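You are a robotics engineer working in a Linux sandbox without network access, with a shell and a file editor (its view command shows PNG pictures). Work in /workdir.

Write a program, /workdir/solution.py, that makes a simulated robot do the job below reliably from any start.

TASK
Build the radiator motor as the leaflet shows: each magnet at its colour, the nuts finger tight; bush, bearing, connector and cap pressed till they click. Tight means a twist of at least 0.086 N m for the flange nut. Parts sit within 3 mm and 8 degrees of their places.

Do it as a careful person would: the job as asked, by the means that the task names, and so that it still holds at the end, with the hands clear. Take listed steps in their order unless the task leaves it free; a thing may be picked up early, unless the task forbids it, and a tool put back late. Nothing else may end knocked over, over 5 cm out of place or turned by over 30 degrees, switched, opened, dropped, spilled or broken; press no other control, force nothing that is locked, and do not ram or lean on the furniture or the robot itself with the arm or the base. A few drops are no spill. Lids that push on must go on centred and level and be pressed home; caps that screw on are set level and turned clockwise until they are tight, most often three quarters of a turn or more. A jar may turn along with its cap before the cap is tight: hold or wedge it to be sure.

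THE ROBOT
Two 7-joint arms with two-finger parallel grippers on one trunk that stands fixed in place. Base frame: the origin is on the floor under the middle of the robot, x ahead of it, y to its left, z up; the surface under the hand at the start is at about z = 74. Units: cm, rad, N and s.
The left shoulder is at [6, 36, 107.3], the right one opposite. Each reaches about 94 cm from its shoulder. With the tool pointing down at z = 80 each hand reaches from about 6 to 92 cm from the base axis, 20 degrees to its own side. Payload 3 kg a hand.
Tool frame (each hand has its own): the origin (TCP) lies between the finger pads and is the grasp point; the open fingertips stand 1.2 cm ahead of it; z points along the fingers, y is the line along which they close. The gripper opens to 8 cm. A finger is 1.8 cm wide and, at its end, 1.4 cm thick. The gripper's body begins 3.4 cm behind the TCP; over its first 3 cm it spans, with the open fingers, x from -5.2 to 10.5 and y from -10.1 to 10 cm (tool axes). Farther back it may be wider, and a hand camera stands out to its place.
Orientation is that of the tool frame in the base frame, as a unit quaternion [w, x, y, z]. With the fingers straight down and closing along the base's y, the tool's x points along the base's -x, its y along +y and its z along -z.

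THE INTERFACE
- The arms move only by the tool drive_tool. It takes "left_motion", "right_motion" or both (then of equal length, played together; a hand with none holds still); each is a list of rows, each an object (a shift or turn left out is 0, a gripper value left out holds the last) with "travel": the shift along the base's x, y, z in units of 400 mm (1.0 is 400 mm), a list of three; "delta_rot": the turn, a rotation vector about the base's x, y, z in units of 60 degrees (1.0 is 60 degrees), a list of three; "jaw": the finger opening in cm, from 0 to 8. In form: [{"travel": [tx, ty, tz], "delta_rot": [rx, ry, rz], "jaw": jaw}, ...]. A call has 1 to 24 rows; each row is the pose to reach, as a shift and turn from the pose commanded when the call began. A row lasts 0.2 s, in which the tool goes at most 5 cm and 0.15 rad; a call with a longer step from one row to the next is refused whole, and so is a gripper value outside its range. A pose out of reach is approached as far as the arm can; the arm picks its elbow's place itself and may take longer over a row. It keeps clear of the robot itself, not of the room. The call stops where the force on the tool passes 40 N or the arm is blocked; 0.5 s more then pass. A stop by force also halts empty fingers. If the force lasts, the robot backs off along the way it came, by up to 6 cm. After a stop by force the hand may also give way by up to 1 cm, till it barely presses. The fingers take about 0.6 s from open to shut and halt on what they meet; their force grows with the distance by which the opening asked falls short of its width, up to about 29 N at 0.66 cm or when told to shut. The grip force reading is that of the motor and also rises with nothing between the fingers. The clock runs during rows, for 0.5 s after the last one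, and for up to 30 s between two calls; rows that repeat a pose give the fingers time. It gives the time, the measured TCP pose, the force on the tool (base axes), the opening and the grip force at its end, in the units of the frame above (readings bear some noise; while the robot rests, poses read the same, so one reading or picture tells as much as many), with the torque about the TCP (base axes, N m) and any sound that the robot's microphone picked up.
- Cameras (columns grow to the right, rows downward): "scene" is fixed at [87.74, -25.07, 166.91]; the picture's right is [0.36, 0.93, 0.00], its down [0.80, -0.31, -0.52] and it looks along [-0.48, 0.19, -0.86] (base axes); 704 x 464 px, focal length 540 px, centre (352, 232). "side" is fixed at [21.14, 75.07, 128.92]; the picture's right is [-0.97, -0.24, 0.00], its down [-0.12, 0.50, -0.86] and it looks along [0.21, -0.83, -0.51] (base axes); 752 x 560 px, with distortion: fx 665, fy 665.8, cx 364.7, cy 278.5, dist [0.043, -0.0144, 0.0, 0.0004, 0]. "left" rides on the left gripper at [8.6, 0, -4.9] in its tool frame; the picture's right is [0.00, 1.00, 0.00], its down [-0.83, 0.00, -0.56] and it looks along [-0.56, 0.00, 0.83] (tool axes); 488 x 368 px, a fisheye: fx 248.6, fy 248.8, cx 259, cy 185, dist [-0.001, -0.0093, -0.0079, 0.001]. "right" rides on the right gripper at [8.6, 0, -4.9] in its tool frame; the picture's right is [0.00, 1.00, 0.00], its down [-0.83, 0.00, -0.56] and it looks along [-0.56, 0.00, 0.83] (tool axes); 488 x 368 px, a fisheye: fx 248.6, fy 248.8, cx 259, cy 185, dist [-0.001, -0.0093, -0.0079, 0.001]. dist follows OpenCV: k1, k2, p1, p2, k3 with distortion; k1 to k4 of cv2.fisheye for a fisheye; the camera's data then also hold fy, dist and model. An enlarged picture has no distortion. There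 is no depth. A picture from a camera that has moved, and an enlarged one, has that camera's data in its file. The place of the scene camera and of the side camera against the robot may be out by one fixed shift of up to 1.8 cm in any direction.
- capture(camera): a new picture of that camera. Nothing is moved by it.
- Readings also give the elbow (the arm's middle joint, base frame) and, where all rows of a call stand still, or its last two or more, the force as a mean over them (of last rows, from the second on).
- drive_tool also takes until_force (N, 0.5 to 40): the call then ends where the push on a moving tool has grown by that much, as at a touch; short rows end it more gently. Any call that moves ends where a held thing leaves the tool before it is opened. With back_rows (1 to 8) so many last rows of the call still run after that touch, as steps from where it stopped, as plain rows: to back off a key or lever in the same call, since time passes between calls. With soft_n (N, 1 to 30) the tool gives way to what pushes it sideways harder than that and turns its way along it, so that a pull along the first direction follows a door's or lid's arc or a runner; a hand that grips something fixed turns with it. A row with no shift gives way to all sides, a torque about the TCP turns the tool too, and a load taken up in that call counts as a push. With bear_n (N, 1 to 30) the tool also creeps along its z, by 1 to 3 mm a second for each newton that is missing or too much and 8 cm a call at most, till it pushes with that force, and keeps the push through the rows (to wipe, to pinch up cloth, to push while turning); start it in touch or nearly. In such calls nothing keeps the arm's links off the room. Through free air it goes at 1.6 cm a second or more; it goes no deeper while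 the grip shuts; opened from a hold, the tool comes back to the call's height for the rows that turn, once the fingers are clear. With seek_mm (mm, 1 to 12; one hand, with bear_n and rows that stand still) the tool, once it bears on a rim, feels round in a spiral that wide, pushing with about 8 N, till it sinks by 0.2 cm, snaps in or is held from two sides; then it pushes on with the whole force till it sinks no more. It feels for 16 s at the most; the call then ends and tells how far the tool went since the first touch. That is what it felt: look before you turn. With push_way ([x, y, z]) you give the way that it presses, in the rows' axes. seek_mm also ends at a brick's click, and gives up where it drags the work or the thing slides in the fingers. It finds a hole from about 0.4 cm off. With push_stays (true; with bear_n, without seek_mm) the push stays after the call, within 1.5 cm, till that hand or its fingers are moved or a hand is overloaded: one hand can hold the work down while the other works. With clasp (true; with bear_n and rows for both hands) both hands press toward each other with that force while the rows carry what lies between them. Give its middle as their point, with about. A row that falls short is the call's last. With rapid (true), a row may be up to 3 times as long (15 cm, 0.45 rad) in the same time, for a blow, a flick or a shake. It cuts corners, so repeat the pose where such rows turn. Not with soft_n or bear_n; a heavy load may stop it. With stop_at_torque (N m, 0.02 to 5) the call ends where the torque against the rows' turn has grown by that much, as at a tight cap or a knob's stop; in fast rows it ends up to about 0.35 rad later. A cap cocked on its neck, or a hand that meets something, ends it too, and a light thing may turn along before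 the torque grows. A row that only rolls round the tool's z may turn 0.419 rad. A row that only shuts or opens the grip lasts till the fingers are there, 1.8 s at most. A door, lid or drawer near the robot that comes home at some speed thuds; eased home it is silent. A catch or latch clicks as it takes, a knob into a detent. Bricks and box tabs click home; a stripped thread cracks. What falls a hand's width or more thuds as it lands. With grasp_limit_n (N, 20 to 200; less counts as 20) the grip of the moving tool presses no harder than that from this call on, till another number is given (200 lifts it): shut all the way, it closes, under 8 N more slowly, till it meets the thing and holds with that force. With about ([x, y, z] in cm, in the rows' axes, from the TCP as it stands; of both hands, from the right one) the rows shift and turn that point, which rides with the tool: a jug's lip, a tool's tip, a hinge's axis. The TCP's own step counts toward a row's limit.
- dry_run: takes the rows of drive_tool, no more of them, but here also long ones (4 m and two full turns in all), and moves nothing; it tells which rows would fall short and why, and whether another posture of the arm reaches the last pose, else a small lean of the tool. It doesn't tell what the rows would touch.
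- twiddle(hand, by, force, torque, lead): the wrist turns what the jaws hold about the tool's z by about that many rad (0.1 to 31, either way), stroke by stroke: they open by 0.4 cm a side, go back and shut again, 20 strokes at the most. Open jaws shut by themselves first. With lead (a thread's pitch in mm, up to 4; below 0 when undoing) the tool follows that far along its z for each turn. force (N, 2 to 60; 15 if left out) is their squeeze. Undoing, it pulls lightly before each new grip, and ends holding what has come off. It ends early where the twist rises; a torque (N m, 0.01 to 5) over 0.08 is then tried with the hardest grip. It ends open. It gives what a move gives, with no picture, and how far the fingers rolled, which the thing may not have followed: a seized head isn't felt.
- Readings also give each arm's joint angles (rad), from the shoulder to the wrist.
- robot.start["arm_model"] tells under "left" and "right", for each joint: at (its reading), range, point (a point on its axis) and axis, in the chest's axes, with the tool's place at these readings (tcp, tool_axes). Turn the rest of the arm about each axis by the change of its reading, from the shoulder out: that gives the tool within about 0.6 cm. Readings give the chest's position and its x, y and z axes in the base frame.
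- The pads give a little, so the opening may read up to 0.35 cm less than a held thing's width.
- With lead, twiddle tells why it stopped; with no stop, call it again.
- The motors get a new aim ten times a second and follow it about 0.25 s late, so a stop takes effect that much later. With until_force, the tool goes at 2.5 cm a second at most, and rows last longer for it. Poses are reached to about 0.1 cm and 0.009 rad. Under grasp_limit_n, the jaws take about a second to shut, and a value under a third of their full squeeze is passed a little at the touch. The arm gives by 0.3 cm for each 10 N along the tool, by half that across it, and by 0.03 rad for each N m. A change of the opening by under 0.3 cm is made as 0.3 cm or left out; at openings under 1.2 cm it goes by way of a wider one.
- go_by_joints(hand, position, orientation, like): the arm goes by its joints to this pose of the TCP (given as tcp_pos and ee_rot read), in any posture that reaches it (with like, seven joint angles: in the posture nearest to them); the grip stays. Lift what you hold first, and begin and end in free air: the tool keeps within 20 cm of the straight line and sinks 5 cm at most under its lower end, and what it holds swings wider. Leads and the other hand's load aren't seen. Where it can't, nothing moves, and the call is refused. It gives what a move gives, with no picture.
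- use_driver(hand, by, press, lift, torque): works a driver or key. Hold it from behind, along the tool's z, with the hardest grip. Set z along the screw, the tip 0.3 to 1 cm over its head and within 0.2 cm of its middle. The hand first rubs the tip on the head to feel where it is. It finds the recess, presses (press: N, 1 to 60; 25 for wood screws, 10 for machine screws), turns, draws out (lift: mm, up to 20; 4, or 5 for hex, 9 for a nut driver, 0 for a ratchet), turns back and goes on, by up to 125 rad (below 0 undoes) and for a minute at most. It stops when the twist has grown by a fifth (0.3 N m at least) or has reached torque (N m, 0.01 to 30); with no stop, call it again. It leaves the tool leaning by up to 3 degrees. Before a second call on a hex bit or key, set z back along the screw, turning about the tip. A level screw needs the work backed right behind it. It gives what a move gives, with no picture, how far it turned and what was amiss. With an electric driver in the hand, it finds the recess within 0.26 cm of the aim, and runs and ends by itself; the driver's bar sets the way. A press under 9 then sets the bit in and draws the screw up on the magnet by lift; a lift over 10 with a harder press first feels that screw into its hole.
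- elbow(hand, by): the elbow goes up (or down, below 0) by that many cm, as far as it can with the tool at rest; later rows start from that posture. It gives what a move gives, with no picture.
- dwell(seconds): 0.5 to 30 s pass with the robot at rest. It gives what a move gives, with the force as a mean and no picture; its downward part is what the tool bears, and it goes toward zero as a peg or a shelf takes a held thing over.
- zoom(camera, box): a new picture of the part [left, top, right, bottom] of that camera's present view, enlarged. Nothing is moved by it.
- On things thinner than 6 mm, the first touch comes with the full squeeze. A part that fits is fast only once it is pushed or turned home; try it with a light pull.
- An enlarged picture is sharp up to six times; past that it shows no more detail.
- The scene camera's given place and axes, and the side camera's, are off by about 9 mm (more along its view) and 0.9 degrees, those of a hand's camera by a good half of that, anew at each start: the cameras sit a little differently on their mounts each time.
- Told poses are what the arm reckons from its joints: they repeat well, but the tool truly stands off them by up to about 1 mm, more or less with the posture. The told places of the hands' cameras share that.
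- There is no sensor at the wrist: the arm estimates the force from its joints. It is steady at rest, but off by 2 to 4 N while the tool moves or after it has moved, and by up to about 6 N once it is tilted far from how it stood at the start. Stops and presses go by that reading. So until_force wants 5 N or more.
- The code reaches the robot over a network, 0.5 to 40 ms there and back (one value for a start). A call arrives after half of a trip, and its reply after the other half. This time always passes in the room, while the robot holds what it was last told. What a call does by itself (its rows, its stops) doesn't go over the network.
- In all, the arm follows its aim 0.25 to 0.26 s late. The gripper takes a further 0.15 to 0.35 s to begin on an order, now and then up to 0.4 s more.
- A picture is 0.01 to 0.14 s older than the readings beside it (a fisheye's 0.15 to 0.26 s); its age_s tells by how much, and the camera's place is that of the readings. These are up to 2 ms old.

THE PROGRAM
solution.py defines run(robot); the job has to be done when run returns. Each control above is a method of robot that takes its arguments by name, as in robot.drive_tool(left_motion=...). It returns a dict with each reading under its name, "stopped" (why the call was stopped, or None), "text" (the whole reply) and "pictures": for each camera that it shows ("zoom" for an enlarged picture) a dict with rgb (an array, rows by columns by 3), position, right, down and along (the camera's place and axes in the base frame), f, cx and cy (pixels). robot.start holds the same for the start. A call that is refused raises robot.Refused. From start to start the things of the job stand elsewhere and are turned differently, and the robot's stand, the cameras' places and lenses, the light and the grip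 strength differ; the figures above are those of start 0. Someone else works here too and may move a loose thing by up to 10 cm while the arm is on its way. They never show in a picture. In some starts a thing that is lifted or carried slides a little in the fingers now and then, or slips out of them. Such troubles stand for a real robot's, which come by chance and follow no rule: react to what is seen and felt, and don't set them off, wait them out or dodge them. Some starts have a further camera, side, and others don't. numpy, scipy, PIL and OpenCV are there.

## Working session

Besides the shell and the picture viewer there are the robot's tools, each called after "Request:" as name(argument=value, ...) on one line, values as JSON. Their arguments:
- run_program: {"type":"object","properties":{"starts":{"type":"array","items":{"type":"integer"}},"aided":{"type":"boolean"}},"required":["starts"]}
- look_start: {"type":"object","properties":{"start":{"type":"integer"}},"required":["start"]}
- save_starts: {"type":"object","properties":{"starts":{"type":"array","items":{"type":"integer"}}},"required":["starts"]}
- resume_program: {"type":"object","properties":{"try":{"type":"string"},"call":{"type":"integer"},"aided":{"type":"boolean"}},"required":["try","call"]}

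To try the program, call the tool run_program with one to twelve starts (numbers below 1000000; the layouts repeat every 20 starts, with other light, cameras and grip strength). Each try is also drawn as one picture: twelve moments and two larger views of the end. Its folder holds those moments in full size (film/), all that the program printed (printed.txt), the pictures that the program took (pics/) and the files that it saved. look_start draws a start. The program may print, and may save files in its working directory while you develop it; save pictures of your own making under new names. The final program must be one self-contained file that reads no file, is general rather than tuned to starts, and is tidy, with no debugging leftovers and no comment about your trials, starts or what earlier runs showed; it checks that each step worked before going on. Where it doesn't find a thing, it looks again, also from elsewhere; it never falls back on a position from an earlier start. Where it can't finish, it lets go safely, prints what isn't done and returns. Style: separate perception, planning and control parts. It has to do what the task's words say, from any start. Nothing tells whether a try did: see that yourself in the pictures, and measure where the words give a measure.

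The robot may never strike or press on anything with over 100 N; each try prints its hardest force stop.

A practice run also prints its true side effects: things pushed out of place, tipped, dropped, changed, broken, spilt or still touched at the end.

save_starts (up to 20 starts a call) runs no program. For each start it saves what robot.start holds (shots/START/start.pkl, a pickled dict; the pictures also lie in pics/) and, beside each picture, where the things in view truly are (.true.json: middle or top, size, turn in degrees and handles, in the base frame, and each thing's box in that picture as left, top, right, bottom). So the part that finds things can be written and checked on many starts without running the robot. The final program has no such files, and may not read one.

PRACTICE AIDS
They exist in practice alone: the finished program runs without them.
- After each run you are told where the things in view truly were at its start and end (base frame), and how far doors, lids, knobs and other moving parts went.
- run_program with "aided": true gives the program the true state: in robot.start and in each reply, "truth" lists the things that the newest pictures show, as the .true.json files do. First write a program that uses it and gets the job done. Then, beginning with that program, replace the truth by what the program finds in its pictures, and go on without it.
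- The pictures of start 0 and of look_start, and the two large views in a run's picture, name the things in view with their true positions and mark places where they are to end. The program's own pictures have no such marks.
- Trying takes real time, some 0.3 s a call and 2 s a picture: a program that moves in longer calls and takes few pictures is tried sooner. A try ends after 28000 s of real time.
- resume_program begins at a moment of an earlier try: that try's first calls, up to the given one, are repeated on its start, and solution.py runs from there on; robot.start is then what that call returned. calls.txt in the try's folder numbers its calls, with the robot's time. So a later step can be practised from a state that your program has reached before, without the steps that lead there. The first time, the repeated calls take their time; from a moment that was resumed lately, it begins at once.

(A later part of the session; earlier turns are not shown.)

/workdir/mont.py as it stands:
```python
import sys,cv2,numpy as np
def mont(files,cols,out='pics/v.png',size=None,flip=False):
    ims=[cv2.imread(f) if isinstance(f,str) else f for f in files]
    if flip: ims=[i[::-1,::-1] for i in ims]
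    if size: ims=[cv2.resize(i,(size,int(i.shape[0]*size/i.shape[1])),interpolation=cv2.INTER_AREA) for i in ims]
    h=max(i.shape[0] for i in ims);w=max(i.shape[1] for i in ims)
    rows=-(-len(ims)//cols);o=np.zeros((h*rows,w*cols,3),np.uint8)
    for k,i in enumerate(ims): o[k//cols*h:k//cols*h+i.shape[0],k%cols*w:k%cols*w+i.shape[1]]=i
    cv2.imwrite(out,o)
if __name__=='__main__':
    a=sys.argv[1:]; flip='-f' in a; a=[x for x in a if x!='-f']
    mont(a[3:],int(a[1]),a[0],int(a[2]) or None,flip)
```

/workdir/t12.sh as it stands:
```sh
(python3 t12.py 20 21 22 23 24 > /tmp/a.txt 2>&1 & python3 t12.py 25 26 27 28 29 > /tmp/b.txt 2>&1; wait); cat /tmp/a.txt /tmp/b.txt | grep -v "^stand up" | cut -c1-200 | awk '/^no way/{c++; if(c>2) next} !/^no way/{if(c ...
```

```bash
cd /workdir && cat src/d_know.py src/e_find.py
```

```text
# =============================================================================
# Perception: what is known about the bench
# =============================================================================

class Thing:
    """A part as it was last seen, with the pictures that showed it."""

    def __init__(self, name, T, score=0.0, views=()):
        self.name, self.pose, self.score, self.views = name, T, score, list(views)
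        self.kind = name.split()[-1]
        self.shape = SHAPES[self.kind]

    @property
    def middle(self):
        return apply(self.pose, self.shape.middle)

    @property
    def tilt(self):
        return angle_between(self.pose[:3, 2], Z)

    def righted(self):
        """The thing with its own z upward, if it is the same either way up."""
        if self.kind in REVERSIBLE and self.tilt > np.pi / 2:
            self.pose = self.pose @ pose(2 * self.shape.middle[2] * Z) @ spin(np.pi, X)
        return self


class Bench:
    """The housing, the parts built into it (in its frame), the leaflet and the things that lie about."""

    def __init__(self, housing, leaflet):
        self.housing, self.leaflet = housing, leaflet
        self.built = [Thing("housing", pose())]
        self.loose = []

    def motor(self):
        return Group((thing.shape, thing.pose) for thing in self.built)

    def local(self, points):
        return apply(inverse(self.housing), points)

    def mat_depth(self, points):
        """How far points lie inside the mat's outline; negative outside."""
        x, y, _ = np.moveaxis(self.local(points), -1, 0)
        return np.min([x - MAT_X[0], MAT_X[1] - x, y - MAT_Y[0], MAT_Y[1] - y], axis=0)

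    def level(self, points):
        """The height of the mat or the table under points."""
        return self.housing[2, 3] - MAT_HEIGHT * (self.mat_depth(points) < 0)

    def on_motor(self, thing):
        points = self.local(apply(thing.pose, thing.shape.points))
        return flat_distance(thing.middle, self.housing[:3, 3]) < 7.5 and points[:, 2].min() > 0.2

    def ground(self):
        return [(TABLE, self.housing), (MAT, self.housing)]

    def fixtures(self):
        """What stays where it is, as (shape, pose) pairs."""
        return ([(thing.shape, self.housing @ thing.pose) for thing in self.built]
                + [(LEAFLET, self.leaflet), (CLOTH, self.housing), (WALL, self.housing)])

    def bodies(self, without=None):
        """Everything that stands on the table or beside it, as (shape, pose) pairs."""
        return self.fixtures() + [(thing.shape, thing.pose) for thing in self.loose if thing is not without]

    def near(self, point, reach, without=None):
        """The bodies that may come within reach of a point."""
        return [(shape, T) for shape, T in self.bodies(without)
                if flat_distance(apply(T, shape.middle), point) < reach + min(shape.radius, 9)]


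# =============================================================================
# Perception: the housing, the cameras' mounts and the leaflet
# =============================================================================

def pixel_grid(view, step):
    columns, rows = (np.arange(0, size - step + 1, step) + (step - 1) / 2 for size in view.size)
    return np.stack(np.meshgrid(columns, rows), -1)


def find_housing(view, level):
    """The housing's rough pose in an overview: the dark round thing whose edges fit best."""
    shape, grey = SHAPES["housing"], cv2.resize(view.rgb.mean(2), None, fx=0.5, fy=0.5, interpolation=cv2.INTER_AREA)
    places = view.on_level(pixel_grid(view, 2), level + 2)
    size = int(4 * view.scale(places[len(places) // 2, len(places) // 2]))
    darkness = 1 - cv2.blur(grey, (size, size)) / cv2.blur(grey, (int(2.5 * size),) * 2)
    darkness[(np.abs(places[..., 0] - 50) > 14) | (np.abs(places[..., 1]) > 22)] = 0
    fits = []
    for _, cell in peaks(darkness, size, 0.1)[:3]:
        guesses = [pose((*places[cell][:2], level), turn(a * DEG * Z)) for a in range(-12, 13, 3)]
        fits.append(best_fit([view], shape, guesses, 2.5, grain=0.1, shift=(1, 1, 0), twist=(0, 0, 0.05), slack=0.25))
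    found = max(fits, key=lambda found: found.match, default=None)
    return found.pose if found and found.match > 0.35 else None


def peaks(values, spacing, least):
    """(value, cell) of the local maxima above least, highest first."""
    tops = (values == ndimage.maximum_filter(values, max(int(spacing), 3))) & (values > least)
    labels, count = ndimage.label(tops, np.ones((3, 3)))
    return ranked((values[cell], cell) for cell in ndimage.maximum_position(values, labels, range(1, count + 1)))


def calibrate(views, rough, height_doubt=3.0):
    """The camera's true mount, the housing's pose and the worst match, from views of it from several sides."""
    shape = SHAPES["housing"]
    marks = np.array([p + z * Z for p in STUDS for z in (0, STUD_TOP)])
    seen = []
    for view in views:
        sight = unit(rough[:3, 3] - view.eye)
        guesses = [shifted(rough @ spin(a * DEG), d * sight) for a in (-2.5, 0, 2.5) for d in np.arange(-2.8, 2.9, 0.7)]
        found = best_fit([view], shape, guesses, 2.5, twist=(0.02, 0.02, 0.05), slack=0.25)
        if found.match > 0.45:
            seen.append((view, view.project(apply(found.pose, marks))))
    spread = np.r_[1, 1, 1, 0.02, 0.02, 0.02, 3, 3, height_doubt, 0.003, 0.003, 0.1]

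    def mounted(x):
        return nudged(MOUNT, x[:6])

    def place(x, k=None):
        return nudged(rough, x[6:12] if k is None else x[6:12] + x[12 + 6 * k:18 + 6 * k])

    def misfit(x):
        gaps = [view.pixels(apply(inverse(view.tool @ mounted(x)) @ place(x), marks)) - pixels
                for view, pixels in seen]
        return np.r_[np.ravel(gaps), x / spread]

    x = least_squares(misfit, np.zeros(12), loss="soft_l1", x_scale=spread).x
    play = np.tile([0.04] * 3 + [0.0012] * 3, len(views))
    x = align(views, shape, place, np.r_[x, 0 * play], np.r_[spread, play], 0.1, mounted=mounted)
    for view in views:
        view.set_mount(mounted(x))
    return mounted(x), place(x), min(edge_match(edge_hits(view, shape, place(x, k))) for k, view in enumerate(views))


def red_marks(views, housing):
    """The angles of the two marks on the housing's rim that are red, not blue."""
    def warmth(angle):
        spots = apply(housing, [4.96 * bearing(angle + d) + RIM * Z for d in np.linspace(-0.18, 0.18, 7)])
        colours = np.concatenate([view.colours(spots) for view in views]) + 8
        return np.log(colours[:, 0] / colours[:, 2]).mean()

    return sorted(QUARTERS, key=warmth)[2:]


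def find_leaflet(views, housing):
    guesses = [housing @ pose((17, 0, -MAT_HEIGHT / 2), turn(a * DEG * Z)) for a in np.arange(-15, 16, 1.5)]
    return best_fit(views, LEAFLET, guesses, 7, grain=0.2, tries=5, shift=(1, 1, 0), twist=(0, 0, 0.05), slack=0.5,
                    play=0.1)


# =============================================================================
# Perception: loose parts
# =============================================================================

# A tint is (log of red over blue, log of green over their mean); light and shade change it little.
MAT_TINT, TABLE_TINT, TINT_NOISE = vec(0.26, 0.042), vec(0.465, 0.062), vec(0.04, 0.013)


# Large, middling and small parts: the score from which one counts as seen, and for each part its colours,
# of which the first leads to it, and the least area (cm2) that this one covers.
LOOKS = (
    (0.28, {"armature": (("copper", "grey"), 9), "plate": (("beige",), 9), "shield": (("brass", "grey"), 14)}),
    (0.35, {"red magnet": (("red",), 1.6), "blue magnet": (("blue",), 1.4), "connector": (("yellow",), 1.0),
            "cap": (("grey",), 2.6), "stand": (("wood",), 3.5)}),
    (0.38, {"bearing": (("red", "grey"), 0.2), "bush": (("brass", "grey"), 0.4), "brush": (("grey", "copper"), 0.4),
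            "nut": (("grey",), 0.2), "spacer": (("grey",), 0.2)}),
)
COLOURS = {name: colours for _, looks in LOOKS for name, (colours, _) in looks.items()}
ON_SIDE, ON_END, OVER = turn(np.pi / 2 * X), turn(np.pi / 2 * Y), turn(np.pi * X)
LEVEL = np.eye(3)
# The ways in which a part can rest: its attitude, the turn after which it looks the same, and the step to try.
RESTS = {
    "bush": [(LEVEL, 1, 1), (ON_SIDE, 180, 15)],
    "spacer": [(LEVEL, 1, 1), (ON_SIDE, 180, 15)],
    "bearing": [(LEVEL, 1, 1), (ON_SIDE, 180, 15)],
    "stand": [(LEVEL, 1, 1)],
    "cap": [(LEVEL, 1, 1), (OVER, 1, 1), (ON_SIDE, 360, 15)],
    "nut": [(LEVEL, 60, 15), (OVER, 60, 15), (turn(100 * DEG * X), 360, 15)],
    "brush": [(LEVEL, 180, 12), (OVER, 180, 12), (ON_SIDE, 360, 12), (ON_END, 360, 15)],
    "connector": [(ON_END, 360, 12), (ON_SIDE, 360, 12), (LEVEL, 180, 12), (OVER, 180, 12)],
    "magnet": [(LEVEL, 360, 8), (ON_END, 180, 9), (ON_END.T, 180, 9)],
    "armature": [(LEVEL, 1, 1), (turn(22 * DEG * X), 360, 20)],
    "plate": [(LEVEL, 360, 5)],
    "shield": [(LEVEL, 360, 4)],
}


def landed(shape, T, bench, eye):
    """T moved along the line of sight until the shape rests on the mat or the table."""
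    for _ in range(2):
        points = apply(T, shape.points)
        sight = apply(T, shape.middle) - eye
        on_mat = bench.mat_depth(points) > 0.08
        T = shifted(T, sight / sight[2] * (bench.housing[2, 3] - MAT_HEIGHT * ~on_mat - points[:, 2]).max())
    return T


def resting_poses(kind, spot, bench, eye):
    """Lists of poses at a spot, one list for each way of resting, with how far their tilt is in doubt."""
    shape = SHAPES[kind]
    depth = bench.mat_depth(spot)
    outward = -unit([bench.mat_depth(spot + e) - bench.mat_depth(spot - e) for e in (0.1 * X, 0.1 * Y, 0 * Z)])
    on_edge = -shape.radius - 0.4 < depth < 0.9
    slopes = [(0,)] + ([(4, 8) if shape.radius > 4 else (13, 26, 39, 50)] if on_edge else [])
    for (R, period, step), tilts in itertools.product(RESTS[kind], slopes):
        attitudes = [turn(tilt * DEG * np.cross(Z, outward)) @ turn(a * DEG * Z) @ R
                     for tilt in tilts for a in range(0, period, step)]
        poses = [landed(shape, pose(spot - A @ shape.middle, A), bench, eye) for A in attitudes]
        yield poses, 0.15 if tilts[0] else 0.06 if np.abs(R[2]).max() < 0.999 or R is not LEVEL else 0.0


def dot_evidence(view, T):
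    """What a view says for or against a brush's copper dot being where pose T has it."""
    spots = apply(T, [(0, 0, 1.1), (0.6, 0, 1.04), (-0.6, 0, 1.04)])
    if unit(view.eye - spots[0]) @ T[:3, 2] < 0.3:
        return 0
    colours = view.colours(spots) + 8
    warmth = np.log(colours[:, 0] / colours[:, 2])
    return 60 * np.clip((warmth[0] - warmth[1:].max() - 0.25) / 0.2, -1, 1)


def locate(views, kind, spot, reach, bench, others=(), known=None):
    """The fit of a part near a spot that the views give most evidence for.

    The first view leads the search; a pose already known is kept unless another is clearly better.
    """
    shape, view = SHAPES[kind], views[0]
    grain = max(0.05, 0.015 * shape.radius)
    for _ in range(2):
        starts = ranked((score, T, doubt) for poses, doubt in resting_poses(kind, spot, bench, view.eye)
                        for score, T in search(view, shape, poses, reach, others, grain)[:6 if shape.radius > 6 else 2])
        spot, before = apply(starts[0][1], shape.middle) if starts else spot, spot
        if flat_distance(spot, before) * shape.radius < 0.15 * np.linalg.norm(spot - view.eye):
            break  # near enough to the first spot for the perspective to have been right
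    starts = [(0, landed(shape, T, bench, view.eye), doubt) for score, T, doubt in starts[:8] if score > 0.6 * starts[0][0]]
    if known is not None:
        starts.append((0.1, known, 0.0 if known[2, 2] > 0.99995 else 0.1))
    fits = []
    for favour, T, doubt in starts:
        found = fit(views, shape, T, (1, 1, 0.05 + doubt), (doubt, doubt, 0.3), 3 * grain, others)
        dots = sum(dot_evidence(v, found.pose) for v in views) if kind == "brush" else 0
        fits.append((found.evidence + abs(found.evidence) * (favour - 0.5 * doubt) + dots, found))
    return ranked(fits)[0][1] if fits else None


def blurred(image, sigma):
    """A wide Gaussian blur, done on a smaller copy."""
    factor = min(1.0, 2 / sigma)
    small = cv2.resize(image, None, fx=factor, fy=factor, interpolation=cv2.INTER_AREA)
    small = cv2.GaussianBlur(small, (0, 0), sigma * factor, borderType=cv2.BORDER_CONSTANT)
    return cv2.resize(small, image.shape[1::-1])


def disc(radius):
    return cv2.getStructuringElement(cv2.MORPH_ELLIPSE, (2 * int(round(radius)) + 1,) * 2)


def grown(mask, radius):
    """The mask made wider by so many cells, or narrower if that is negative."""
    return (cv2.dilate if radius > 0 else cv2.erode)(mask.astype(np.uint8), disc(abs(radius))) > 0


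class Scan:
    """A view, at half its resolution, split into bare ground and what stands out from it."""

    def __init__(self, view, bench):
        self.view, self.bench = view, bench
        self.rays = view.ray(pixel_grid(view, 2))
        drop = np.minimum(self.rays[..., 2:], -0.05)
        top, self.places = (view.eye + self.rays * (bench.housing[2, 3] - d - view.eye[2]) / drop for d in (0, MAT_HEIGHT))
        self.scale = view.scale(top[len(top) // 2, len(top) // 2]) / 2
        self.spread = (self.scale * (top - view.eye) @ view.camera[:3, 2] * 2 / view.f) ** 2
        x, y, _ = np.moveaxis(bench.local(self.places), -1, 0)
        self.open = (x > TABLE_FRONT + 0.3) & (x < 45) & (y > TABLE_RIGHT + 0.6) & (y < 70) & (self.rays[..., 2] < -0.3)
        self.hide(bench.fixtures()[:-1] + [(fingers(view.opening), view.tool), (PALM, view.tool)], 0.35)
        small = cv2.resize(view.rgb, self.open.shape[::-1], interpolation=cv2.INTER_AREA)
        red, green, blue = np.moveaxis(np.log(cv2.GaussianBlur(small, (0, 0), max(0.6, 0.03 * self.scale)) + 8), -1, 0)
        self.tint = np.stack([red - blue, green - (red + blue) / 2], -1)
        oddness = self.balance(np.maximum(bench.mat_depth(top), bench.mat_depth(self.places)))
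        self.odd = grown(grown(oddness > 3, -0.09 * self.scale), 0.09 * self.scale)
        warm, green = np.moveaxis(self.tint, -1, 0)
        x, y, _ = np.moveaxis(bench.local(top), -1, 0)
        label = (x > LABEL_X[0] - 0.25) & (x < LABEL_X[1] + 0.25) & (np.abs(y) < LABEL_HALF + 0.3)
        paper = label & (warm > 0.06) & (warm < 0.3)
        self.open &= ~grown(grown(paper, 0.25 * self.scale), -0.2 * self.scale)
        gold = green - 0.1 * warm - 0.017
        self.colours = {
            "grey": (warm < 0.2) & (warm > -0.4) & (np.abs(green) < 0.1) & (oddness > 2), "blue": warm < -0.35,
            "red": (green < -0.1) & (warm > 0.25), "copper": (warm > 0.6) & (np.abs(green + 0.03) < 0.12),
            "beige": (gold > 0.017) & (oddness > 2), "brass": gold > 0.045, "yellow": gold > 0.15,
            "wood": (warm > 0.36) & (np.abs(gold) < 0.035) & (oddness > 2.5)}

    def balance(self, mat_depth):
        """Takes the light's colour out of the tints; returns how unlike the ground each cell is."""
        step = TABLE_TINT - MAT_TINT
        for sigma, tolerance in ((50, 3), (50, 2), (4, 2), (2.5, 1.5), (0, 0)):
            share = np.clip((self.tint - MAT_TINT)[..., 0] / step[0], mat_depth < -0.3, mat_depth < 0.4)
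            rest = self.tint - MAT_TINT - share[..., None] * step
            oddness = np.linalg.norm(rest / TINT_NOISE, axis=-1)
            if sigma:
                weight = self.open * np.exp(-0.5 * (oddness / tolerance) ** 2)
                sums = blurred(np.dstack([weight, weight[..., None] * rest]), min(sigma * self.scale, 200))
                self.tint = self.tint - sums[..., 1:] / (sums[..., :1] + 0.02)
        return oddness

    def silhouette(self, shape, T):
        mask = np.zeros(self.rays.shape[:2], bool)
        middle = apply(T, shape.middle) - self.view.eye
        distance = np.linalg.norm(middle)
        near = self.rays @ middle > np.sqrt(max(distance ** 2 - shape.radius ** 2, 0))
        if near.any():
            back = inverse(T)
            far = self.view.eye + (distance + shape.radius) * self.rays[near]
            mask[near] = shape.hides(apply(back, far), apply(back, self.view.eye))
        return mask

    def hide(self, bodies, margin):
        for shape, T in bodies:
            mask = self.silhouette(shape, T)
            if mask.any():
                self.open &= ~ndimage.binary_fill_holes(grown(mask, margin * self.scale))

    def cover(self, thing):
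        """The share of a thing that is in plain view, and how well its colours fill that and nothing around it."""
        inside = self.silhouette(thing.shape, thing.pose)
        coloured = np.any([self.colours[colour] for colour in COLOURS[thing.name]], axis=0) & self.open
        around = grown(inside, 0.45 * self.scale) & ~grown(inside, 0.2 * self.scale)
        shown = (inside & self.open).sum()
        framed = self.view.within(self.view.project(apply(thing.pose, thing.shape.points))).mean()
        return (framed ** 6 * shown / (inside.sum() + 1),
                (inside & coloured).sum() / (shown + 2 * (around & coloured).sum() + 1))

    def rate(self, name, found):
        """The thing at a fitted pose, scored by its edges and colours."""
        thing = Thing(name, found.pose, views=[self.view])
        share, fill = self.cover(thing)
        thing.score = found.match * fill * min(share / 0.45, 1)
        return thing

    def seeds(self, name, least, zone):
        """Places within the zone where there is enough of a part's leading colour."""
        shape = SHAPES[name.split()[-1]]
        sigma = 0.7 * shape.radius
        cells = self.colours[COLOURS[name][0]] & self.open
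        area = blurred(cells * self.spread, sigma * self.scale) * 2 * np.pi * sigma ** 2
        for _, cell in peaks(area, 2 * sigma * self.scale, least):
            if zone[cell]:
                height = self.bench.level(self.places[cell]) + shape.middle[2]
                yield self.view.eye + self.rays[cell] * (height - self.view.eye[2]) / self.rays[cell][2]

    def missing(self, things):
        """Those of the known things that are gone; the others are taken out of the picture."""
        gone = []
        for thing in sorted(things, key=lambda thing: np.linalg.norm(thing.middle - self.view.eye)):
            share, fill = self.cover(thing)
            if share > 0.5 and fill < 0.25:
                gone.append(thing)
            else:
                self.hide([(thing.shape, thing.pose)], 0.4)
        return gone

    def recognise(self, zone, sizes=LOOKS):
        """The parts that lie in a zone of the picture."""
        things = []
        for sure, looks in sizes:
            tried, rivals = collections.defaultdict(list), []
            while True:
                others = [(thing.shape, thing.pose) for thing in things] + [(SHAPES["housing"], self.bench.housing)]
                for name, (_, least) in looks.items():
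                    kind = name.split()[-1]
                    reach = 0.5 + 0.35 * SHAPES[kind].radius
                    for spot in itertools.islice(self.seeds(name, least, zone), 5):
                        if all(flat_distance(spot, other) > reach / 2 for other in tried[name]):
                            tried[name].append(spot)
                            found = locate([self.view], kind, spot, reach, self.bench, others)
                            rivals += [(name, found)] if found else []
                rated = ranked((self.rate(*rival).score, rival) for rival in rivals)
                note_rivals([self.rate(*rival) for rival in rivals])
                rivals = [rival for score, rival in rated if score > sure / 2]
                if not rated or rated[0][0] < sure:
                    break
                things.append(self.rate(*rivals.pop(0)))
                self.hide([(things[-1].shape, things[-1].pose)], 0.25)
        return things

    def blobs(self):
        """(place, reach) of the patches that nothing known accounts for, largest first."""
        odd = grown(self.odd & self.open, 0.5 * self.scale)
        labels, count = ndimage.label(odd)
        found = []
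        for k in range(1, count + 1):
            cells = (labels == k) & self.odd & self.open
            if cells.sum() > 0.45 * self.scale ** 2:
                places = self.view.on_level(2 * np.argwhere(cells)[:, ::-1] + 0.5, self.bench.housing[2, 3])
                middle = (places.min(0) + places.max(0)) / 2
                found.append((cells.sum(), middle, np.linalg.norm(places - middle, axis=1).max()))
        return [blob[1:] for blob in ranked(found)]

    def zone(self, place, reach):
        """The cells that see the mat's level within reach of a place."""
        drop = (place[2] - self.view.eye[2]) / np.minimum(self.rays[..., 2:], -0.05)
        return np.linalg.norm(self.view.eye + self.rays * drop - place, axis=-1) < reach


# =============================================================================
# Perception: parts in the hand and in the motor
# =============================================================================

def fit_held(view, shape, inside, others):
    """The fit of a held part, whose pose in the tool frame was inside and may have slid."""
    def from_guess(guess):
        return fit([view], shape, view.tool @ guess, (0.08, 0.1, 0.06), (0.03, 0.05, 0.03), 0.12, others,
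                   view.tool[:3, :3], 0.01)

    found = from_guess(inside)
    if found.match < 0.42 or np.linalg.norm((inverse(view.tool) @ found.pose - inside)[:3, 3]) > 0.2:
        slides = [pose((0, 0, z)) @ spin(a * DEG, Y) @ inside for z in np.arange(-0.3, 1.0, 0.15) for a in (-14, 0, 14)]
        found = max([found] + [from_guess(guess) for guess in slides], key=lambda other: other.evidence)
    return found


def fit_motor(view, bench, others):
    return fit([view], bench.motor(), bench.housing, (0.15, 0.15, 0.1), (0.005, 0.005, 0.01), 0.12, others, play=0.005)


def fit_seated(view, kind, seat, others):
    """The fit of a part that was let go at a seat, and may have stayed above it."""
    angles = np.arange(0, 60, 15) * DEG if kind == "nut" else [0]
    fits = [fit([view], SHAPES[kind], shifted(seat @ spin(a), z * Z), (0.08, 0.08, 0.15), (0.04, 0.04, 0.1), 0.12,
                others, play=0.005) for z in (0, 0.3, 0.6, 0.95) for a in angles]
    return max(fits, key=lambda found: found.match)


def fit_perched(views, kind, T, others):
    """The fit of a part that lies on the motor in any way near pose T."""
    shape, tilt = SHAPES[kind], 0.5 / SHAPES[kind].radius
    guesses = [nudged(T, np.r_[0, 0, z, tilt * axis]) for z in (0, 0.5) for axis in (0 * X, X, -X, Y, -Y)]
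    starts = [guess for _, guess in search(views[0], shape, guesses, 1.2, others)[:4]] + [T]
    return max((fit(views, shape, start, (0.3, 0.3, 0.3), (0.15, 0.15, 0.15), 0.2, others) for start in starts),
               key=lambda found: found.evidence)


def sits(found, seat):
    """Whether a fit shows a part in its seat."""
    offset = inverse(seat) @ found.pose
    return found.match > 0.3 and np.abs(offset[:3, 3]).max() < 0.27 and offset[2, 2] > np.cos(7 * DEG)
```

```bash
cd /workdir && cat src/c_fit.py; cat dbg.py; cat t10.py; cat t12.py
```

```text
# =============================================================================
# Perception: pictures and the fitting of shapes to their edges
# =============================================================================

CAMERA_LEAN = np.arctan2(0.5626, 0.8267)
MOUNT = pose((8.6, 0, -4.9), turn(-CAMERA_LEAN * Y) @ turn(np.pi / 2 * Z))


def told_camera(picture):
    axes = np.stack([picture["right"], picture["down"], picture["along"]], 1)
    return pose(picture["position"], Rotation.from_matrix(axes).as_matrix())


class View:
    """An enlarged picture of a hand camera, with the pose of the tool that carried it."""

    def __init__(self, picture, mount, opening, bias=(0, 0, 0)):
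        self.rgb = np.asarray(picture["rgb"], np.float32)
        self.f, self.centre = picture["f"], vec(picture["cx"], picture["cy"]) - 0.5
        self.size = vec(*self.rgb.shape[1::-1])
        self.tool = shifted(told_camera(picture) @ inverse(MOUNT), bias)
        self.opening = opening
        self.set_mount(mount)
        self._slopes, self._maps = None, {}

    def set_mount(self, mount):
        self.camera = self.tool @ mount
        self.eye = self.camera[:3, 3]

    def pixels(self, local):
        return local[..., :2] / np.maximum(local[..., 2:], 1e-3) * self.f + self.centre

    def project(self, points):
        return self.pixels(apply(inverse(self.camera), points))

    def ray(self, pixels):
        xy = (np.asarray(pixels, float) - self.centre) / self.f
        return unit(np.concatenate([xy, np.ones_like(xy[..., :1])], -1) @ self.camera[:3, :3].T)

    def on_level(self, pixels, z):
        rays = self.ray(pixels)
        return self.eye + rays * (z - self.eye[2]) / rays[..., 2:]

    def scale(self, point):
        """Pixels per cm at a point."""
        return self.f / max(apply(inverse(self.camera), point)[2], 1.0)

    def within(self, pixels, border=2):
        return ((pixels >= border) & (pixels <= self.size - 1 - border)).all(-1)

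    def colours(self, points):
        return sample(self.rgb, self.project(points)[None])[0]

    @property
    def slopes(self):
        """Colour gradients along columns and rows, relative to the local brightness."""
        if self._slopes is None:
            smooth = cv2.GaussianBlur(self.rgb, (0, 0), 1.0)
            level = cv2.GaussianBlur(smooth.mean(2), (0, 0), 5)[..., None] + 30
            self._slopes = [cv2.Sobel(smooth, -1, dx, 1 - dx) / (8 * level) for dx in (1, 0)]
        return self._slopes

    def edge_maps(self, shrink):
        """How much of an edge there is in each of eight directions, in a picture so many times smaller."""
        if shrink not in self._maps:
            size, maps = tuple(int(round(s / shrink)) for s in self.size), []
            for a in np.arange(8, dtype=np.float32) * np.float32(np.pi / 8):
                strength = saturated(edge_strength(*self.slopes, np.cos(a), np.sin(a))[1])
                strength = cv2.dilate(strength, np.ones((2 * int(shrink / 2) + 1,) * 2, np.uint8))
                small = cv2.GaussianBlur(cv2.resize(strength, size, interpolation=cv2.INTER_AREA), (0, 0), 0.7)
                maps.append(small - 0.7 * cv2.blur(small, (13, 13)))
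            self._maps[shrink] = np.stack(maps)
        return self._maps[shrink]


def sample(image, pixels):
    pixels = pixels.astype(np.float32)
    return cv2.remap(image, pixels[..., 0], pixels[..., 1], cv2.INTER_LINEAR)


def edge_strength(gx, gy, nx, ny):
    across = np.linalg.norm(gx * nx + gy * ny, axis=-1)
    along = np.linalg.norm(gy * nx - gx * ny, axis=-1)
    return across, np.maximum(across - 1.5 * along, 0)


def saturated(strength):
    return strength ** 2 / (strength ** 2 + 0.022 ** 2)


def visible_edges(shape, T, view, others=()):
    """Edge points of the shape that the view shows: in shape axes, as pixels, and their pixel normals."""
    points, tangents = shape.edges(apply(inverse(T), view.eye))
    relative = inverse(view.camera) @ T
    local = apply(relative, points)
    pixels = view.pixels(local)
    step = view.pixels(local + 0.01 * tangents @ relative[:3, :3].T) - pixels
    length = np.linalg.norm(step, axis=1) * local[:, 2] / (0.01 * view.f)
    keep = np.flatnonzero(view.within(pixels, 3) & (local[:, 2] > 1) & (length > 0.3))
    for other, place in [(shape, T), (fingers(view.opening), view.tool), (PALM, view.tool), *others]:
        if len(keep):
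            back = inverse(place)
            keep = keep[~other.hides(apply(back @ T, points[keep]), apply(back, view.eye))]
    return points[keep], pixels[keep], unit(step[keep][:, ::-1] * (1, -1))


def edge_candidates(view, pixels, normals, reach):
    """Offsets and strengths of the picture's edges on the normal through each pixel."""
    steps = np.arange(-reach - 1, reach + 2)
    where = pixels[:, None] + steps[None, :, None] * normals[:, None]
    gx, gy = (sample(g, where) for g in view.slopes)
    across, clean = edge_strength(gx, gy, normals[:, None, :1], normals[:, None, 1:])
    before, at, after = across[:, :-2], across[:, 1:-1], across[:, 2:]
    strength = np.where((at > before) & (at >= after), saturated(clean[:, 1:-1]), 0)
    offsets = steps[1:-1] + np.clip(0.5 * (after - before) / (2 * at - before - after + 1e-9), -0.5, 0.5)
    best = np.argsort(-strength * np.exp(-0.5 * (offsets / reach) ** 2), axis=1)[:, :5]
    return np.take_along_axis(offsets, best, 1), np.take_along_axis(strength, best, 1)


def align(views, shape, place, x, spread, slack, others=(), mounted=None):
    """Moves parameters x until the shape at place(x, k) lies on the edges of view k, for all views.

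    spread says how far each parameter is expected to be from zero and slack how far (cm) the
    edges may be off to begin with; mounted(x), if given, is the camera mount to fit as well.
    """
    x = np.array(x, float)
    prior = np.diag(1 / np.square(spread))

    def relative(k, x):
        return inverse(views[k].tool @ mounted(x) if mounted else views[k].camera) @ place(x, k)

    for stage in (slack, max(slack / 3, 0.03), 0.02):
        rates, offsets, strengths, scales = [], [], [], []
        for k, view in enumerate(views):
            if mounted:
                view.set_mount(mounted(x))
            T = place(x, k)
            points, pixels, normals = visible_edges(shape, T, view, others)
            if not len(points):
                continue
            scale = view.scale(apply(T, shape.middle))
            found = edge_candidates(view, pixels, normals, int(max(4, 2 * stage * scale)))
            moved = [view.pixels(apply(relative(k, x + 1e-4 * e), points)) for e in np.eye(len(x))]
            rates.append(np.stack([((m - pixels) * normals).sum(1) for m in moved], 1) / 1e-4)
            offsets.append(found[0])
            strengths.append(found[1])
            scales.append(np.full(len(points), scale))
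        if not rates:
            break
        rates, offsets, strengths, scales = map(np.concatenate, (rates, offsets, strengths, scales))
        step = np.zeros(len(x))
        for width in np.geomspace(stage, stage / 3, 8):
            sigma = np.maximum(width * scales, 0.9)
            gap = offsets - (rates @ step)[:, None]
            weight = strengths * np.exp(-0.5 * (gap / sigma[:, None]) ** 2)
            total = weight.sum(1)
            aim = (weight * offsets).sum(1) / (total + 1e-9)
            weighted = rates * (total / (total + 0.2) / (2 * sigma) ** 2)[:, None]
            step = np.linalg.solve(weighted.T @ rates + prior, weighted.T @ aim - prior @ x)
        x += step
    return x


def edge_hits(view, shape, T, others=()):
    """How well the view confirms each of the shape's visible edge points, from 0 to 1."""
    points, pixels, normals = visible_edges(shape, T, view, others)
    if not len(points):
        return np.zeros(0)
    sigma = max(1.0, 0.022 * view.scale(apply(T, shape.middle)))
    offsets, strengths = edge_candidates(view, pixels, normals, int(3 * sigma) + 1)
    return (strengths * np.exp(-0.5 * (offsets / sigma) ** 2)).max(1)


def edge_match(hits):
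    return float(hits.sum() / (len(hits) + 5))


Fit = collections.namedtuple("Fit", "pose match evidence")


def fit(views, shape, T, shift=(1, 1, 1), twist=(0.3, 0.3, 0.3), slack=0.15, others=(), axes=None, play=0.04):
    """Refines pose T; returns it with the least share of edges that match in a view, and their weight of evidence.

    shift and twist give the expected error along and about the axes. Each view may be off by play
    across its line of sight, as the arm's reckoning is, and by more along it.
    """
    axes = np.eye(3) if axes is None else axes
    centre = pose(shape.middle)
    sights = [apply(T, shape.middle) - view.eye for view in views]
    frames = [turn_between(Z, sight) for sight in sights]
    spread = np.r_[shift, twist, np.ravel([(play, play, 0.015 * np.linalg.norm(s) / shape.radius) for s in sights])]
    free = np.flatnonzero(spread)

    def place(x, k=None):
        full = np.zeros(len(spread))
        full[free] = x
        error = 0 if k is None else frames[k] @ full[6 + 3 * k:9 + 3 * k]
        return nudged(T @ centre, np.r_[axes @ full[:3] + error, axes @ full[3:6]]) @ inverse(centre)

    x = align(views, shape, place, np.zeros(len(free)), spread[free], slack, others)
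    hits = [edge_hits(view, shape, place(x, k), others) for k, view in enumerate(views)]
    return Fit(place(x), min(edge_match(h) for h in hits), sum((h - 0.3).sum() for h in hits))


def search(view, shape, guesses, reach, others=(), grain=0.05):
    """Slides each guessed pose level by up to reach; returns (score, pose) pairs, best first."""
    scale = view.scale(apply(guesses[0], shape.middle))
    shrink = max(1.0, round(2 * grain * scale) / 2)
    maps = view.edge_maps(shrink)
    factor = view.size / maps.shape[:0:-1]
    radius = int(reach * scale / shrink) + 1
    maps = np.pad(maps, [(0, 0)] + [(radius + 1, radius + 1)] * 2)
    windows = np.lib.stride_tricks.sliding_window_view(maps, (2 * radius + 1,) * 2, (1, 2))
    found = []
    for T in guesses:
        _, pixels, normals = visible_edges(shape, T, view, others)
        if len(pixels) < 8:
            continue
        pick = slice(None, None, len(pixels) // 260 + 1)
        cells = np.round((pixels[pick] + 0.5) / factor - 0.5).astype(int) + 1
        bins = np.round(np.arctan2(normals[pick, 1], normals[pick, 0]) / (np.pi / 8)).astype(int) % 8
        scores = windows[bins, cells[:, 1], cells[:, 0]].mean(0)
        row, column = np.unravel_index(scores.argmax(), scores.shape)
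        middle = apply(T, shape.middle)
        target = view.on_level(view.project(middle) + (vec(column, row) - radius) * factor, middle[2])
        found.append((float(scores.max()), shifted(T, target - middle)))
    return ranked(found)


def best_fit(views, shape, guesses, reach, others=(), grain=0.05, tries=3, **options):
    """The best of the fits that start from the most promising guesses."""
    starts = [T for _, T in search(views[0], shape, guesses, reach, others, grain)[:tries]] or guesses[:1]
    return max((fit(views, shape, T, others=others, **options) for T in starts), key=lambda found: found.match)


# ---- development hooks ----
import pickle as _pk, time as _tm
np.set_printoptions(suppress=True, linewidth=220, precision=2)
_VIEWS = []
_look, _call = Arm.look, Link.call
def _look2(self, point, half):
    v = _look(self, point, half)
    import sys
    v.number = len(_VIEWS)
    _VIEWS.append(dict(v._picture, rgb=cv2.imencode('.png',v._picture['rgb'])[1], truth=Link.last.get('truth'), hand=self.side, tag=sys._getframe(1).f_code.co_name, opening=self.opening, mount=self.mount, bias=self.bias.copy(), point=np.array(point), call=Link.count))
    with open('views.pks', 'ab') as f: _pk.dump(_VIEWS[-1], f)
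    return v
Link.count = 0
def _call2(self, control, **a):
    r = _call(self, control, **a); Link.count += 1; Link.last = r
    with open('replies.txt', 'a') as f:
        f.write(f"#{Link.count} {control} { {k: (v if 'motion' not in k else (len(v), np.round(np.array(v[-1]['travel'])*40,2).tolist(), v[-1].get('jaw'))) for k, v in a.items()} }\n{r['text']}\n")
    return r
_vinit = View.__init__
def _vinit2(self, picture, *a, **k): _vinit(self, picture, *a, **k); self._picture = picture
View.__init__ = _vinit2
Arm.look, Link.call = _look2, _call2
def show(T): return np.r_[T[:3,3],turn_of(T[:3,:3])/DEG].round(2)
import builtins as _b
def note(*a):
    with open('notes.txt', 'a') as f: _b.print(f'[{Link.count} v{len(_VIEWS)-1}]', *a, file=f)
def print(*a):
    note('>>', *a)
    if not str(a[0]).startswith('Fitted'): _b.print(*a)
def extra(r): return [l for l in r['text'].split('\n') if not l.startswith(('left_','right_','chest','t:')) and 'joints allow' not in l]
def note_rivals(r): pass
_run = run
def run(robot):
    t0 = _tm.process_time()
    try: _run(robot)
    finally: note('cpu', round(_tm.process_time() - t0), 't', Link.last.get('t'))
def note_drift(arm, foreseen, onward):
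    d = np.linalg.norm(arm.linkage.frames(foreseen)[1][3] - arm.linkage.frames(arm.angles)[1][3])
    if onward is None and d > 1.5: note('drift', arm.side, round(d, 1), arm.angles, foreseen)
def note_leap(lift, arm, target):
    if lift: note('leap', lift, arm.side, target[:3,3].round(), (wrist_angles(target, arm.sign) / DEG).round())
from dev import *
import json
s=24
V,H=loadc(s); b=Bench(H,find_leaflet([V[0],V[5]],H).pose); f=f'cache/loose{s}.pkl'
b.loose=[Thing(*a) for a in pickle.load(open(f,'rb'))]
t=[t for t in b.loose if t.name=='blue magnet' and t.tilt>1][0]
print(t.pose.round(2),[(o.name,o.middle.round(1)) for o in b.loose if flat_distance(o.middle,t.middle)<13])
for x in json.load(open('shots/4/pics/000_scene.true.json'))['things']:
    if 'magnet' in x['name']: print(x)
ims=[]
for i,v in enumerate(V):
    p=v.project(t.middle[None])[0]
    if 20<p[0]<v.size[0]-20 and 20<p[1]<v.size[1]-20 and v.scale(t.middle)>12:
        print(i,v.tag,v.scale(t.middle)); ims.append(draw(v,[(t.shape,t.pose)]))
cv2.imwrite('pics/v.png',np.hstack([cv2.resize(i,(488,488)) for i in ims[-2:]]))
for sign in (1,):
    P=Planner(b,t,sign); print(len(P.tipping_grips())); P.space=Space([],sign); print(len(P.tipping_grips())); P.ground=Space([],sign); tg=P.tipping_grips(); print(len(tg))
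    for m,g,*r in tg[::8]: print(round(m,1),g.width,wrist_angles(t.pose@g.tool,sign)/DEG)
P=Planner(b,t,1); t0=time.time(); sh=P.shoves(); print(len(sh),time.time()-t0)
for m,a,c in sh[:5]: print(round(m,2),a[:3,3],c[:3,3],wrist_angles(a,1)/DEG)
for m,g,*r in P.tipping_grips()[:6]: print(round(m,1),g.width,wrist_angles(t.pose@g.tool,sign)/DEG,(t.pose@g.tool)[:3,3],r)
# chain the planned ways through a whole build, with a stand-in for the robot that only tracks joints
from dev import *
start=pickle.load(open('shots/10/start.pkl','rb'))
class FakeArm:
    def __init__(s,side):
        s.side,s.sign=side,1 if side=='left' else -1
        s.linkage=Linkage(start['arm_model'][side],pose(start['chest position']),s.sign)
        s.angles=np.array(start[side+'_joint angles']); s.opening=8; s.swings=0
    @property
    def tool(s): return s.linkage.frames(s.angles)[0]
    def reaches(s,*t): return True
    error=Arm.error
    def go(s,poses,jaw=None):
        s.angles=s.linkage.track(s.angles,poses)[-1]; s.opening=s.opening if jaw is None else jaw
    def move(s,*t): s.go(path((s.tool,)+t,s.sign))
    def swing(s,t,p): s.angles=p; s.swings+=1
def note_drift(*a): pass
for s in map(int,sys.argv[1:]):
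    V,H=loadc(s); b=Bench(H,find_leaflet([V[0],V[5]],H).pose)
    b.loose=[Thing(*a) for a in pickle.load(open(f'cache/loose{s}.pkl','rb'))]
    crew=Crew.__new__(Crew); crew.arms=[FakeArm('left'),FakeArm('right')]; crew.bench=crew.busy=None
    t0=time.time(); print('==',s,show(H)[:2])
    for a in crew.arms: crew.park(a)
    crew.bench=b; scout=Scout(crew); hd=Handler(crew,scout); B=Builder.__new__(Builder); B.crew=crew
    for a in crew.arms:
        crew.travel(a,Trip(viewpoint(vec(50,0,74.9),41,0,26*DEG,CAMERA_LEAN-26*DEG)))
        for yaw,lean,d in ((0,34,26),(-45,5,22),(45,-5,22),(135,5,22)): crew.travel(a,Trip(viewpoint(apply(H,3*Z),d,-a.sign*yaw*DEG,lean*DEG),8))
    for x,y in Scout.PATCHES:
        p=apply(H,(x,y,0))
        try: scout.go_over(crew.arms_for(p)[0],p,33)
        except Trouble as e: print('patch',x,y,e)
    scout.inspect=lambda arm,thing,yaw: (scout.go_over(arm,thing.middle,20,yaw,thing),thing)[1]
    scout.confirm=lambda arm,thing: True
    for name,seats in leaflet_steps(QUARTERS[1::2]):
        while seats and any(t.name==name for t in b.loose):
            try:
                for k in range(5):
                    arm,t=hd.single_out([t for t in b.loose if t.name==name],seats)
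                    g,sd=hd.plan(arm,t,seats); hd.approach(arm,t,g); arm.move(t.pose@g.tool); arm.opening=g.width
                    hold=Hold(arm,t,g); b.loose.remove(t)
                    if sd is None: break
                    crew.travel(arm,trip_down(sd,1.5,t,hold.inside)); arm.move(sd)
                    T=hold.pose; axis=np.abs(T[2,:3]).argmax(); R=turn_between(T[:3,axis]*np.sign(T[2,axis]),Z)@T[:3,:3]
                    b.loose.append(Thing(name,pose(vec(*T[:2,3],H[2,3]+depth_below(R,t.shape.points)),R)).righted()); arm.move(arm.tool@pose(-3.5*Z))
                seat,i=B.offer(hold,seats); b.built.append(Thing(name,seat)); del seats[i]
            except Trouble as e:
                print('  TROUBLE',name,t.middle.round(1),e); b.loose=[x for x in b.loose if x is not t]; seats.pop()
    print('swings',[a.swings for a in crew.arms],round(time.time()-t0))
```

```bash
cd /workdir && cat dev.py ed.py && time sh t12.sh
```

```text
import glob,pickle,time,sys,os
_src=''.join(open(f).read() for f in sorted(glob.glob('/workdir/src/*.py')))
exec(compile(_src,'ALL','exec'))
from mont import mont
np.set_printoptions(suppress=True,linewidth=200,precision=3)
def load(run,tag=None,hand=None,mount=None):
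    out=[]
    for p in pickle.load(open(glob.glob(f'/workdir/runs/{run}*/views.pkl')[0],'rb')):
        if (tag is None or p['tag']==tag) and (hand is None or p['hand']==hand):
            m=MOUNT if mount is None else mount[p['hand']]
            v=View(p,m,p['opening']); v.hand=p['hand']; v.tag=p['tag']; out.append(v)
    return out
def draw(view,items,others=(),k=1,gain=None,flip=True):
    g=gain or min(2.5,230/np.percentile(view.rgb,97))
    im=np.clip(view.rgb[...,::-1]*g,0,255).astype(np.uint8)
    im=cv2.resize(im,None,fx=k,fy=k,interpolation=cv2.INTER_CUBIC)
    for (shape,T),c in zip(items,[(0,255,0),(255,0,255),(255,255,0),(0,0,255)]*9):
        _,px,_=visible_edges(shape,T,view,others)
        for p in px: cv2.circle(im,tuple(np.round(((p+.5)*k-.5)*16).astype(int)),14,c,-1,cv2.LINE_AA,4)
    return np.ascontiguousarray(im[::-1,::-1]) if flip else im
def profile_map(views,T,rs,zs,angles=None):
    a=np.arange(90)*4*DEG if angles is None else angles
    M=np.zeros((len(zs),len(rs)))
    for v in views:
        for i,z in enumerate(zs):
            P=np.stack([rs[:,None]*np.cos(a),rs[:,None]*np.sin(a),z+0*rs[:,None]*a],-1)
            Q=P+0.01*np.stack([-np.sin(a),np.cos(a),0*a],-1)
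            p=v.project(apply(T,P)); n=unit((v.project(apply(T,Q))-p)[...,::-1]*(1,-1))
            gx,gy=(sample(g,p) for g in v.slopes)
            e=edge_strength(gx,gy,n[...,:1],n[...,1:])[1]
            M[i]+=(e/(e+.06)).mean(1)
    return M/len(views)
def profile_peaks(M,rs,zs,n=12):
    pk=np.argwhere((M==ndimage.maximum_filter(M,(9,3))))
    pk=sorted(pk,key=lambda p:-M[p[0],p[1]])[:n]
    return [(round(float(rs[j]),2),round(float(zs[i]),2),round(float(M[i,j]),2)) for i,j in pk]
def topview(v,T,z,half,res):
    g=np.arange(half,-half,-res)-res/2
    Xg,Yg=np.meshgrid(g,g,indexing='ij')
    im=sample(v.rgb,v.project(apply(T,np.stack([Xg,Yg,0*Xg+z],-1))))
    return np.clip(im[...,::-1]*min(2.5,230/np.percentile(v.rgb,97)),0,255).astype(np.uint8)
def tune(views,build,params,Ts,free=None,mounts=None,slack=0.1,iters=4,pose_spread=(1,1,1,.02,.02,.3),others=()):
    """Fit shape params (dict), poses Ts (dict keyed by view.key) and optionally mounts (dict by hand)."""
    names=list(free if free is not None else params); params=dict(params); keys=list(Ts); hs=list(mounts or [])
    n=len(names)+6*len(keys)+6*len(hs)
    for it in range(iters):
        stage=max(0.02,slack/2**it)
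        S=build(**params); D=[build(**{**params,k:params[k]+1e-4}) for k in names]
        R,O,W,SC=[],[],[],[]
        for v in views:
            if mounts: v.set_mount(mounts[v.hand])
            T=Ts[v.key]; eye=apply(inverse(T),v.eye)
            pts,px,nr=visible_edges(S,T,v,others)
            if not len(pts): continue
            allp,_=S.edges(eye); idx=[int(np.argmin(((allp-p)**2).sum(1))) for p in pts]
            J=np.zeros((len(pts),n))
            for j,d in enumerate(D):
                q=d.edges(eye)[0]
                if len(q)!=len(allp):
                    from scipy.spatial import cKDTree
                    dd,ii=cKDTree(q).query(pts); q=np.where(dd[:,None]<1e-3,q[ii],pts)
                else: q=q[idx]
                J[:,j]=((v.project(apply(T,q))-px)*nr).sum(1)/1e-4
            for j in range(6):
                e=np.eye(6)[j]*1e-4
                J[:,len(names)+6*keys.index(v.key)+j]=((v.project(apply(nudged(T,e),pts))-px)*nr).sum(1)/1e-4
                if mounts: J[:,len(names)+6*len(keys)+6*hs.index(v.hand)+j]=((v.pixels(apply(inverse(v.tool@nudged(mounts[v.hand],e))@T,pts))-px)*nr).sum(1)/1e-4
            sc=v.scale(T[:3,3]); o,s=edge_candidates(v,px,nr,int(max(4,2*stage*sc)))
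            R.append(J);O.append(o);W.append(s);SC.append(np.full(len(pts),sc))
        R,O,W,SC=map(np.concatenate,(R,O,W,SC))
        prior=np.diag(1/np.square(np.r_[[0.1]*len(names),list(pose_spread)*len(keys),[.5,.5,.5,.01,.01,.01]*len(hs)]))
        step=np.zeros(n)
        for width in np.geomspace(stage,stage/3,10):
            sg=np.maximum(width*SC,.9); gap=O-(R@step)[:,None]; w=W*np.exp(-.5*(gap/sg[:,None])**2); t=w.sum(1)
            aim=(w*O).sum(1)/(t+1e-9); A=R*(t/(t+.2)/(2*sg)**2)[:,None]
            step=np.linalg.solve(A.T@R+prior,A.T@aim)
        for j,k in enumerate(names): params[k]+=step[j]
        for j,k in enumerate(keys): Ts[k]=nudged(Ts[k],step[len(names)+6*j:][:6])
        for j,h in enumerate(hs): mounts[h]=nudged(mounts[h],step[len(names)+6*len(keys)+6*j:][:6])
    for v in views:
        if mounts: v.set_mount(mounts[v.hand])
    return {k:round(float(x),3) for k,x in params.items()}
def show(T): return np.r_[T[:3,3],turn_of(T[:3,:3])/DEG].round(2)
def loadv(run):
    out=[]
    with open(glob.glob(f'/workdir/runs/{run}*/views.pks')[0],'rb') as f:
        while True:
            try: p=pickle.load(f)
            except EOFError: break
            if p['rgb'].ndim<3: p['rgb']=cv2.imdecode(p['rgb'],1)
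            v=View(p,p['mount'],p['opening'],p['bias']); v.bias=p["bias"]; v.hand=p["hand"]; v.tag=p["tag"]; v.point=p['point']; v.call=p['call']; v.truth=p.get('truth'); out.append(v)
    return out
def loadc(s,run='016'):
    """views with the calibrated mounts, and the bench"""
    V=loadv(f'{run}_start{s}'); f=f'/workdir/cache/cal{run}_{s}.pkl'
    if not os.path.exists(f):
        H=pickle.load(open(glob.glob(f'/workdir/runs/{run}_start{s}/cal.pkl')[0],'rb'))[3]
        for v in V[:10]: v.set_mount(MOUNT)
        ml,TL,_=calibrate(V[1:5],H); mr,TR,_=calibrate(V[6:10],H)
        pickle.dump((ml,mr,(TR-TL)[:3,3],pose(TR[:3,3],turn(heading(TL[:3,0]+TR[:3,0])*Z))),open(f,'wb'))
    ml,mr,bias,H=pickle.load(open(f,'rb'))
    for v in V:
        if v.hand=='left': v.tool=shifted(v.tool,bias-v.bias)
        v.set_mount(ml if v.hand=='left' else mr)
    return V,H
RIV=[]
def note_rivals(r): RIV.append(r)
def note(*a): print(*a)
def note_drift(*a): pass
def note_leap(lift, arm, target):
    if lift: note('leap', lift, arm.side, target[:3,3].round(), (wrist_angles(target, arm.sign) / DEG).round())
def sub(f,a,b,n=1):
    f='/workdir/src/'+f if '/' not in f else f
    s=open(f).read(); assert s.count(a)>=1,(f,a); open(f,'w').write(s.replace(a,b,n))
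def cut(f,a,b,new):
    f='/workdir/src/'+f if '/' not in f else f
    s=open(f).read(); i=s.index(a); j=s.index(b,i) if b else len(s); open(f,'w').write(s[:i]+new+s[j:])
== 20 [51.98 -2.  ]
no way left [42.719 10.886 87.055] [37.654 14.073 79.533] [  0.032 -28.      0.   ] [-0.029  0.36   0.678  2.214 -0.345  1.163  0.022]
no way left [42.719 10.886 87.055] [37.994 14.073 79.533] [  0.032 -28.      0.   ] [-0.029  0.36   0.678  2.214 -0.345  1.163  0.022]
  ...8
swings [1, 3] 34
== 21 [47.1  -2.04]
swings [1, 3] 22
== 22 [52.17 -1.94]
no way left [42.664  8.793 87.229] [38.089 12.075 79.79 ] [ -0.004 -24.      0.   ] [ 0.256  0.337  0.431  2.174 -0.261  1.163 -0.048]
no way left [42.664  8.793 87.229] [38.124 12.075 79.702] [ -0.004 -28.      0.   ] [ 0.256  0.337  0.431  2.174 -0.261  1.163 -0.048]
  ...6
leap 5 left [57. -2. 84.] [-90.  -0.  -0.]
leap 5 left [57. -2. 84.] [-90.  -0.  -0.]
swings [5, 3] 29
== 23 [47.22  2.98]
swings [2, 4] 33
== 24 [47.    3.12]
swings [2, 2] 15
== 25 [52.14 -1.95]
swings [6, 6] 30
== 26 [ 52.04 -11.99]
swings [2, 1] 20
== 27 [47.1   8.01]
swings [3, 4] 10
== 28 [47.06  3.11]
swings [1, 5] 21
== 29 [52.14 -2.07]
swings [0, 1] 22
real	2m16.172s
user	4m0.160s
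sys	0m0.495s
```

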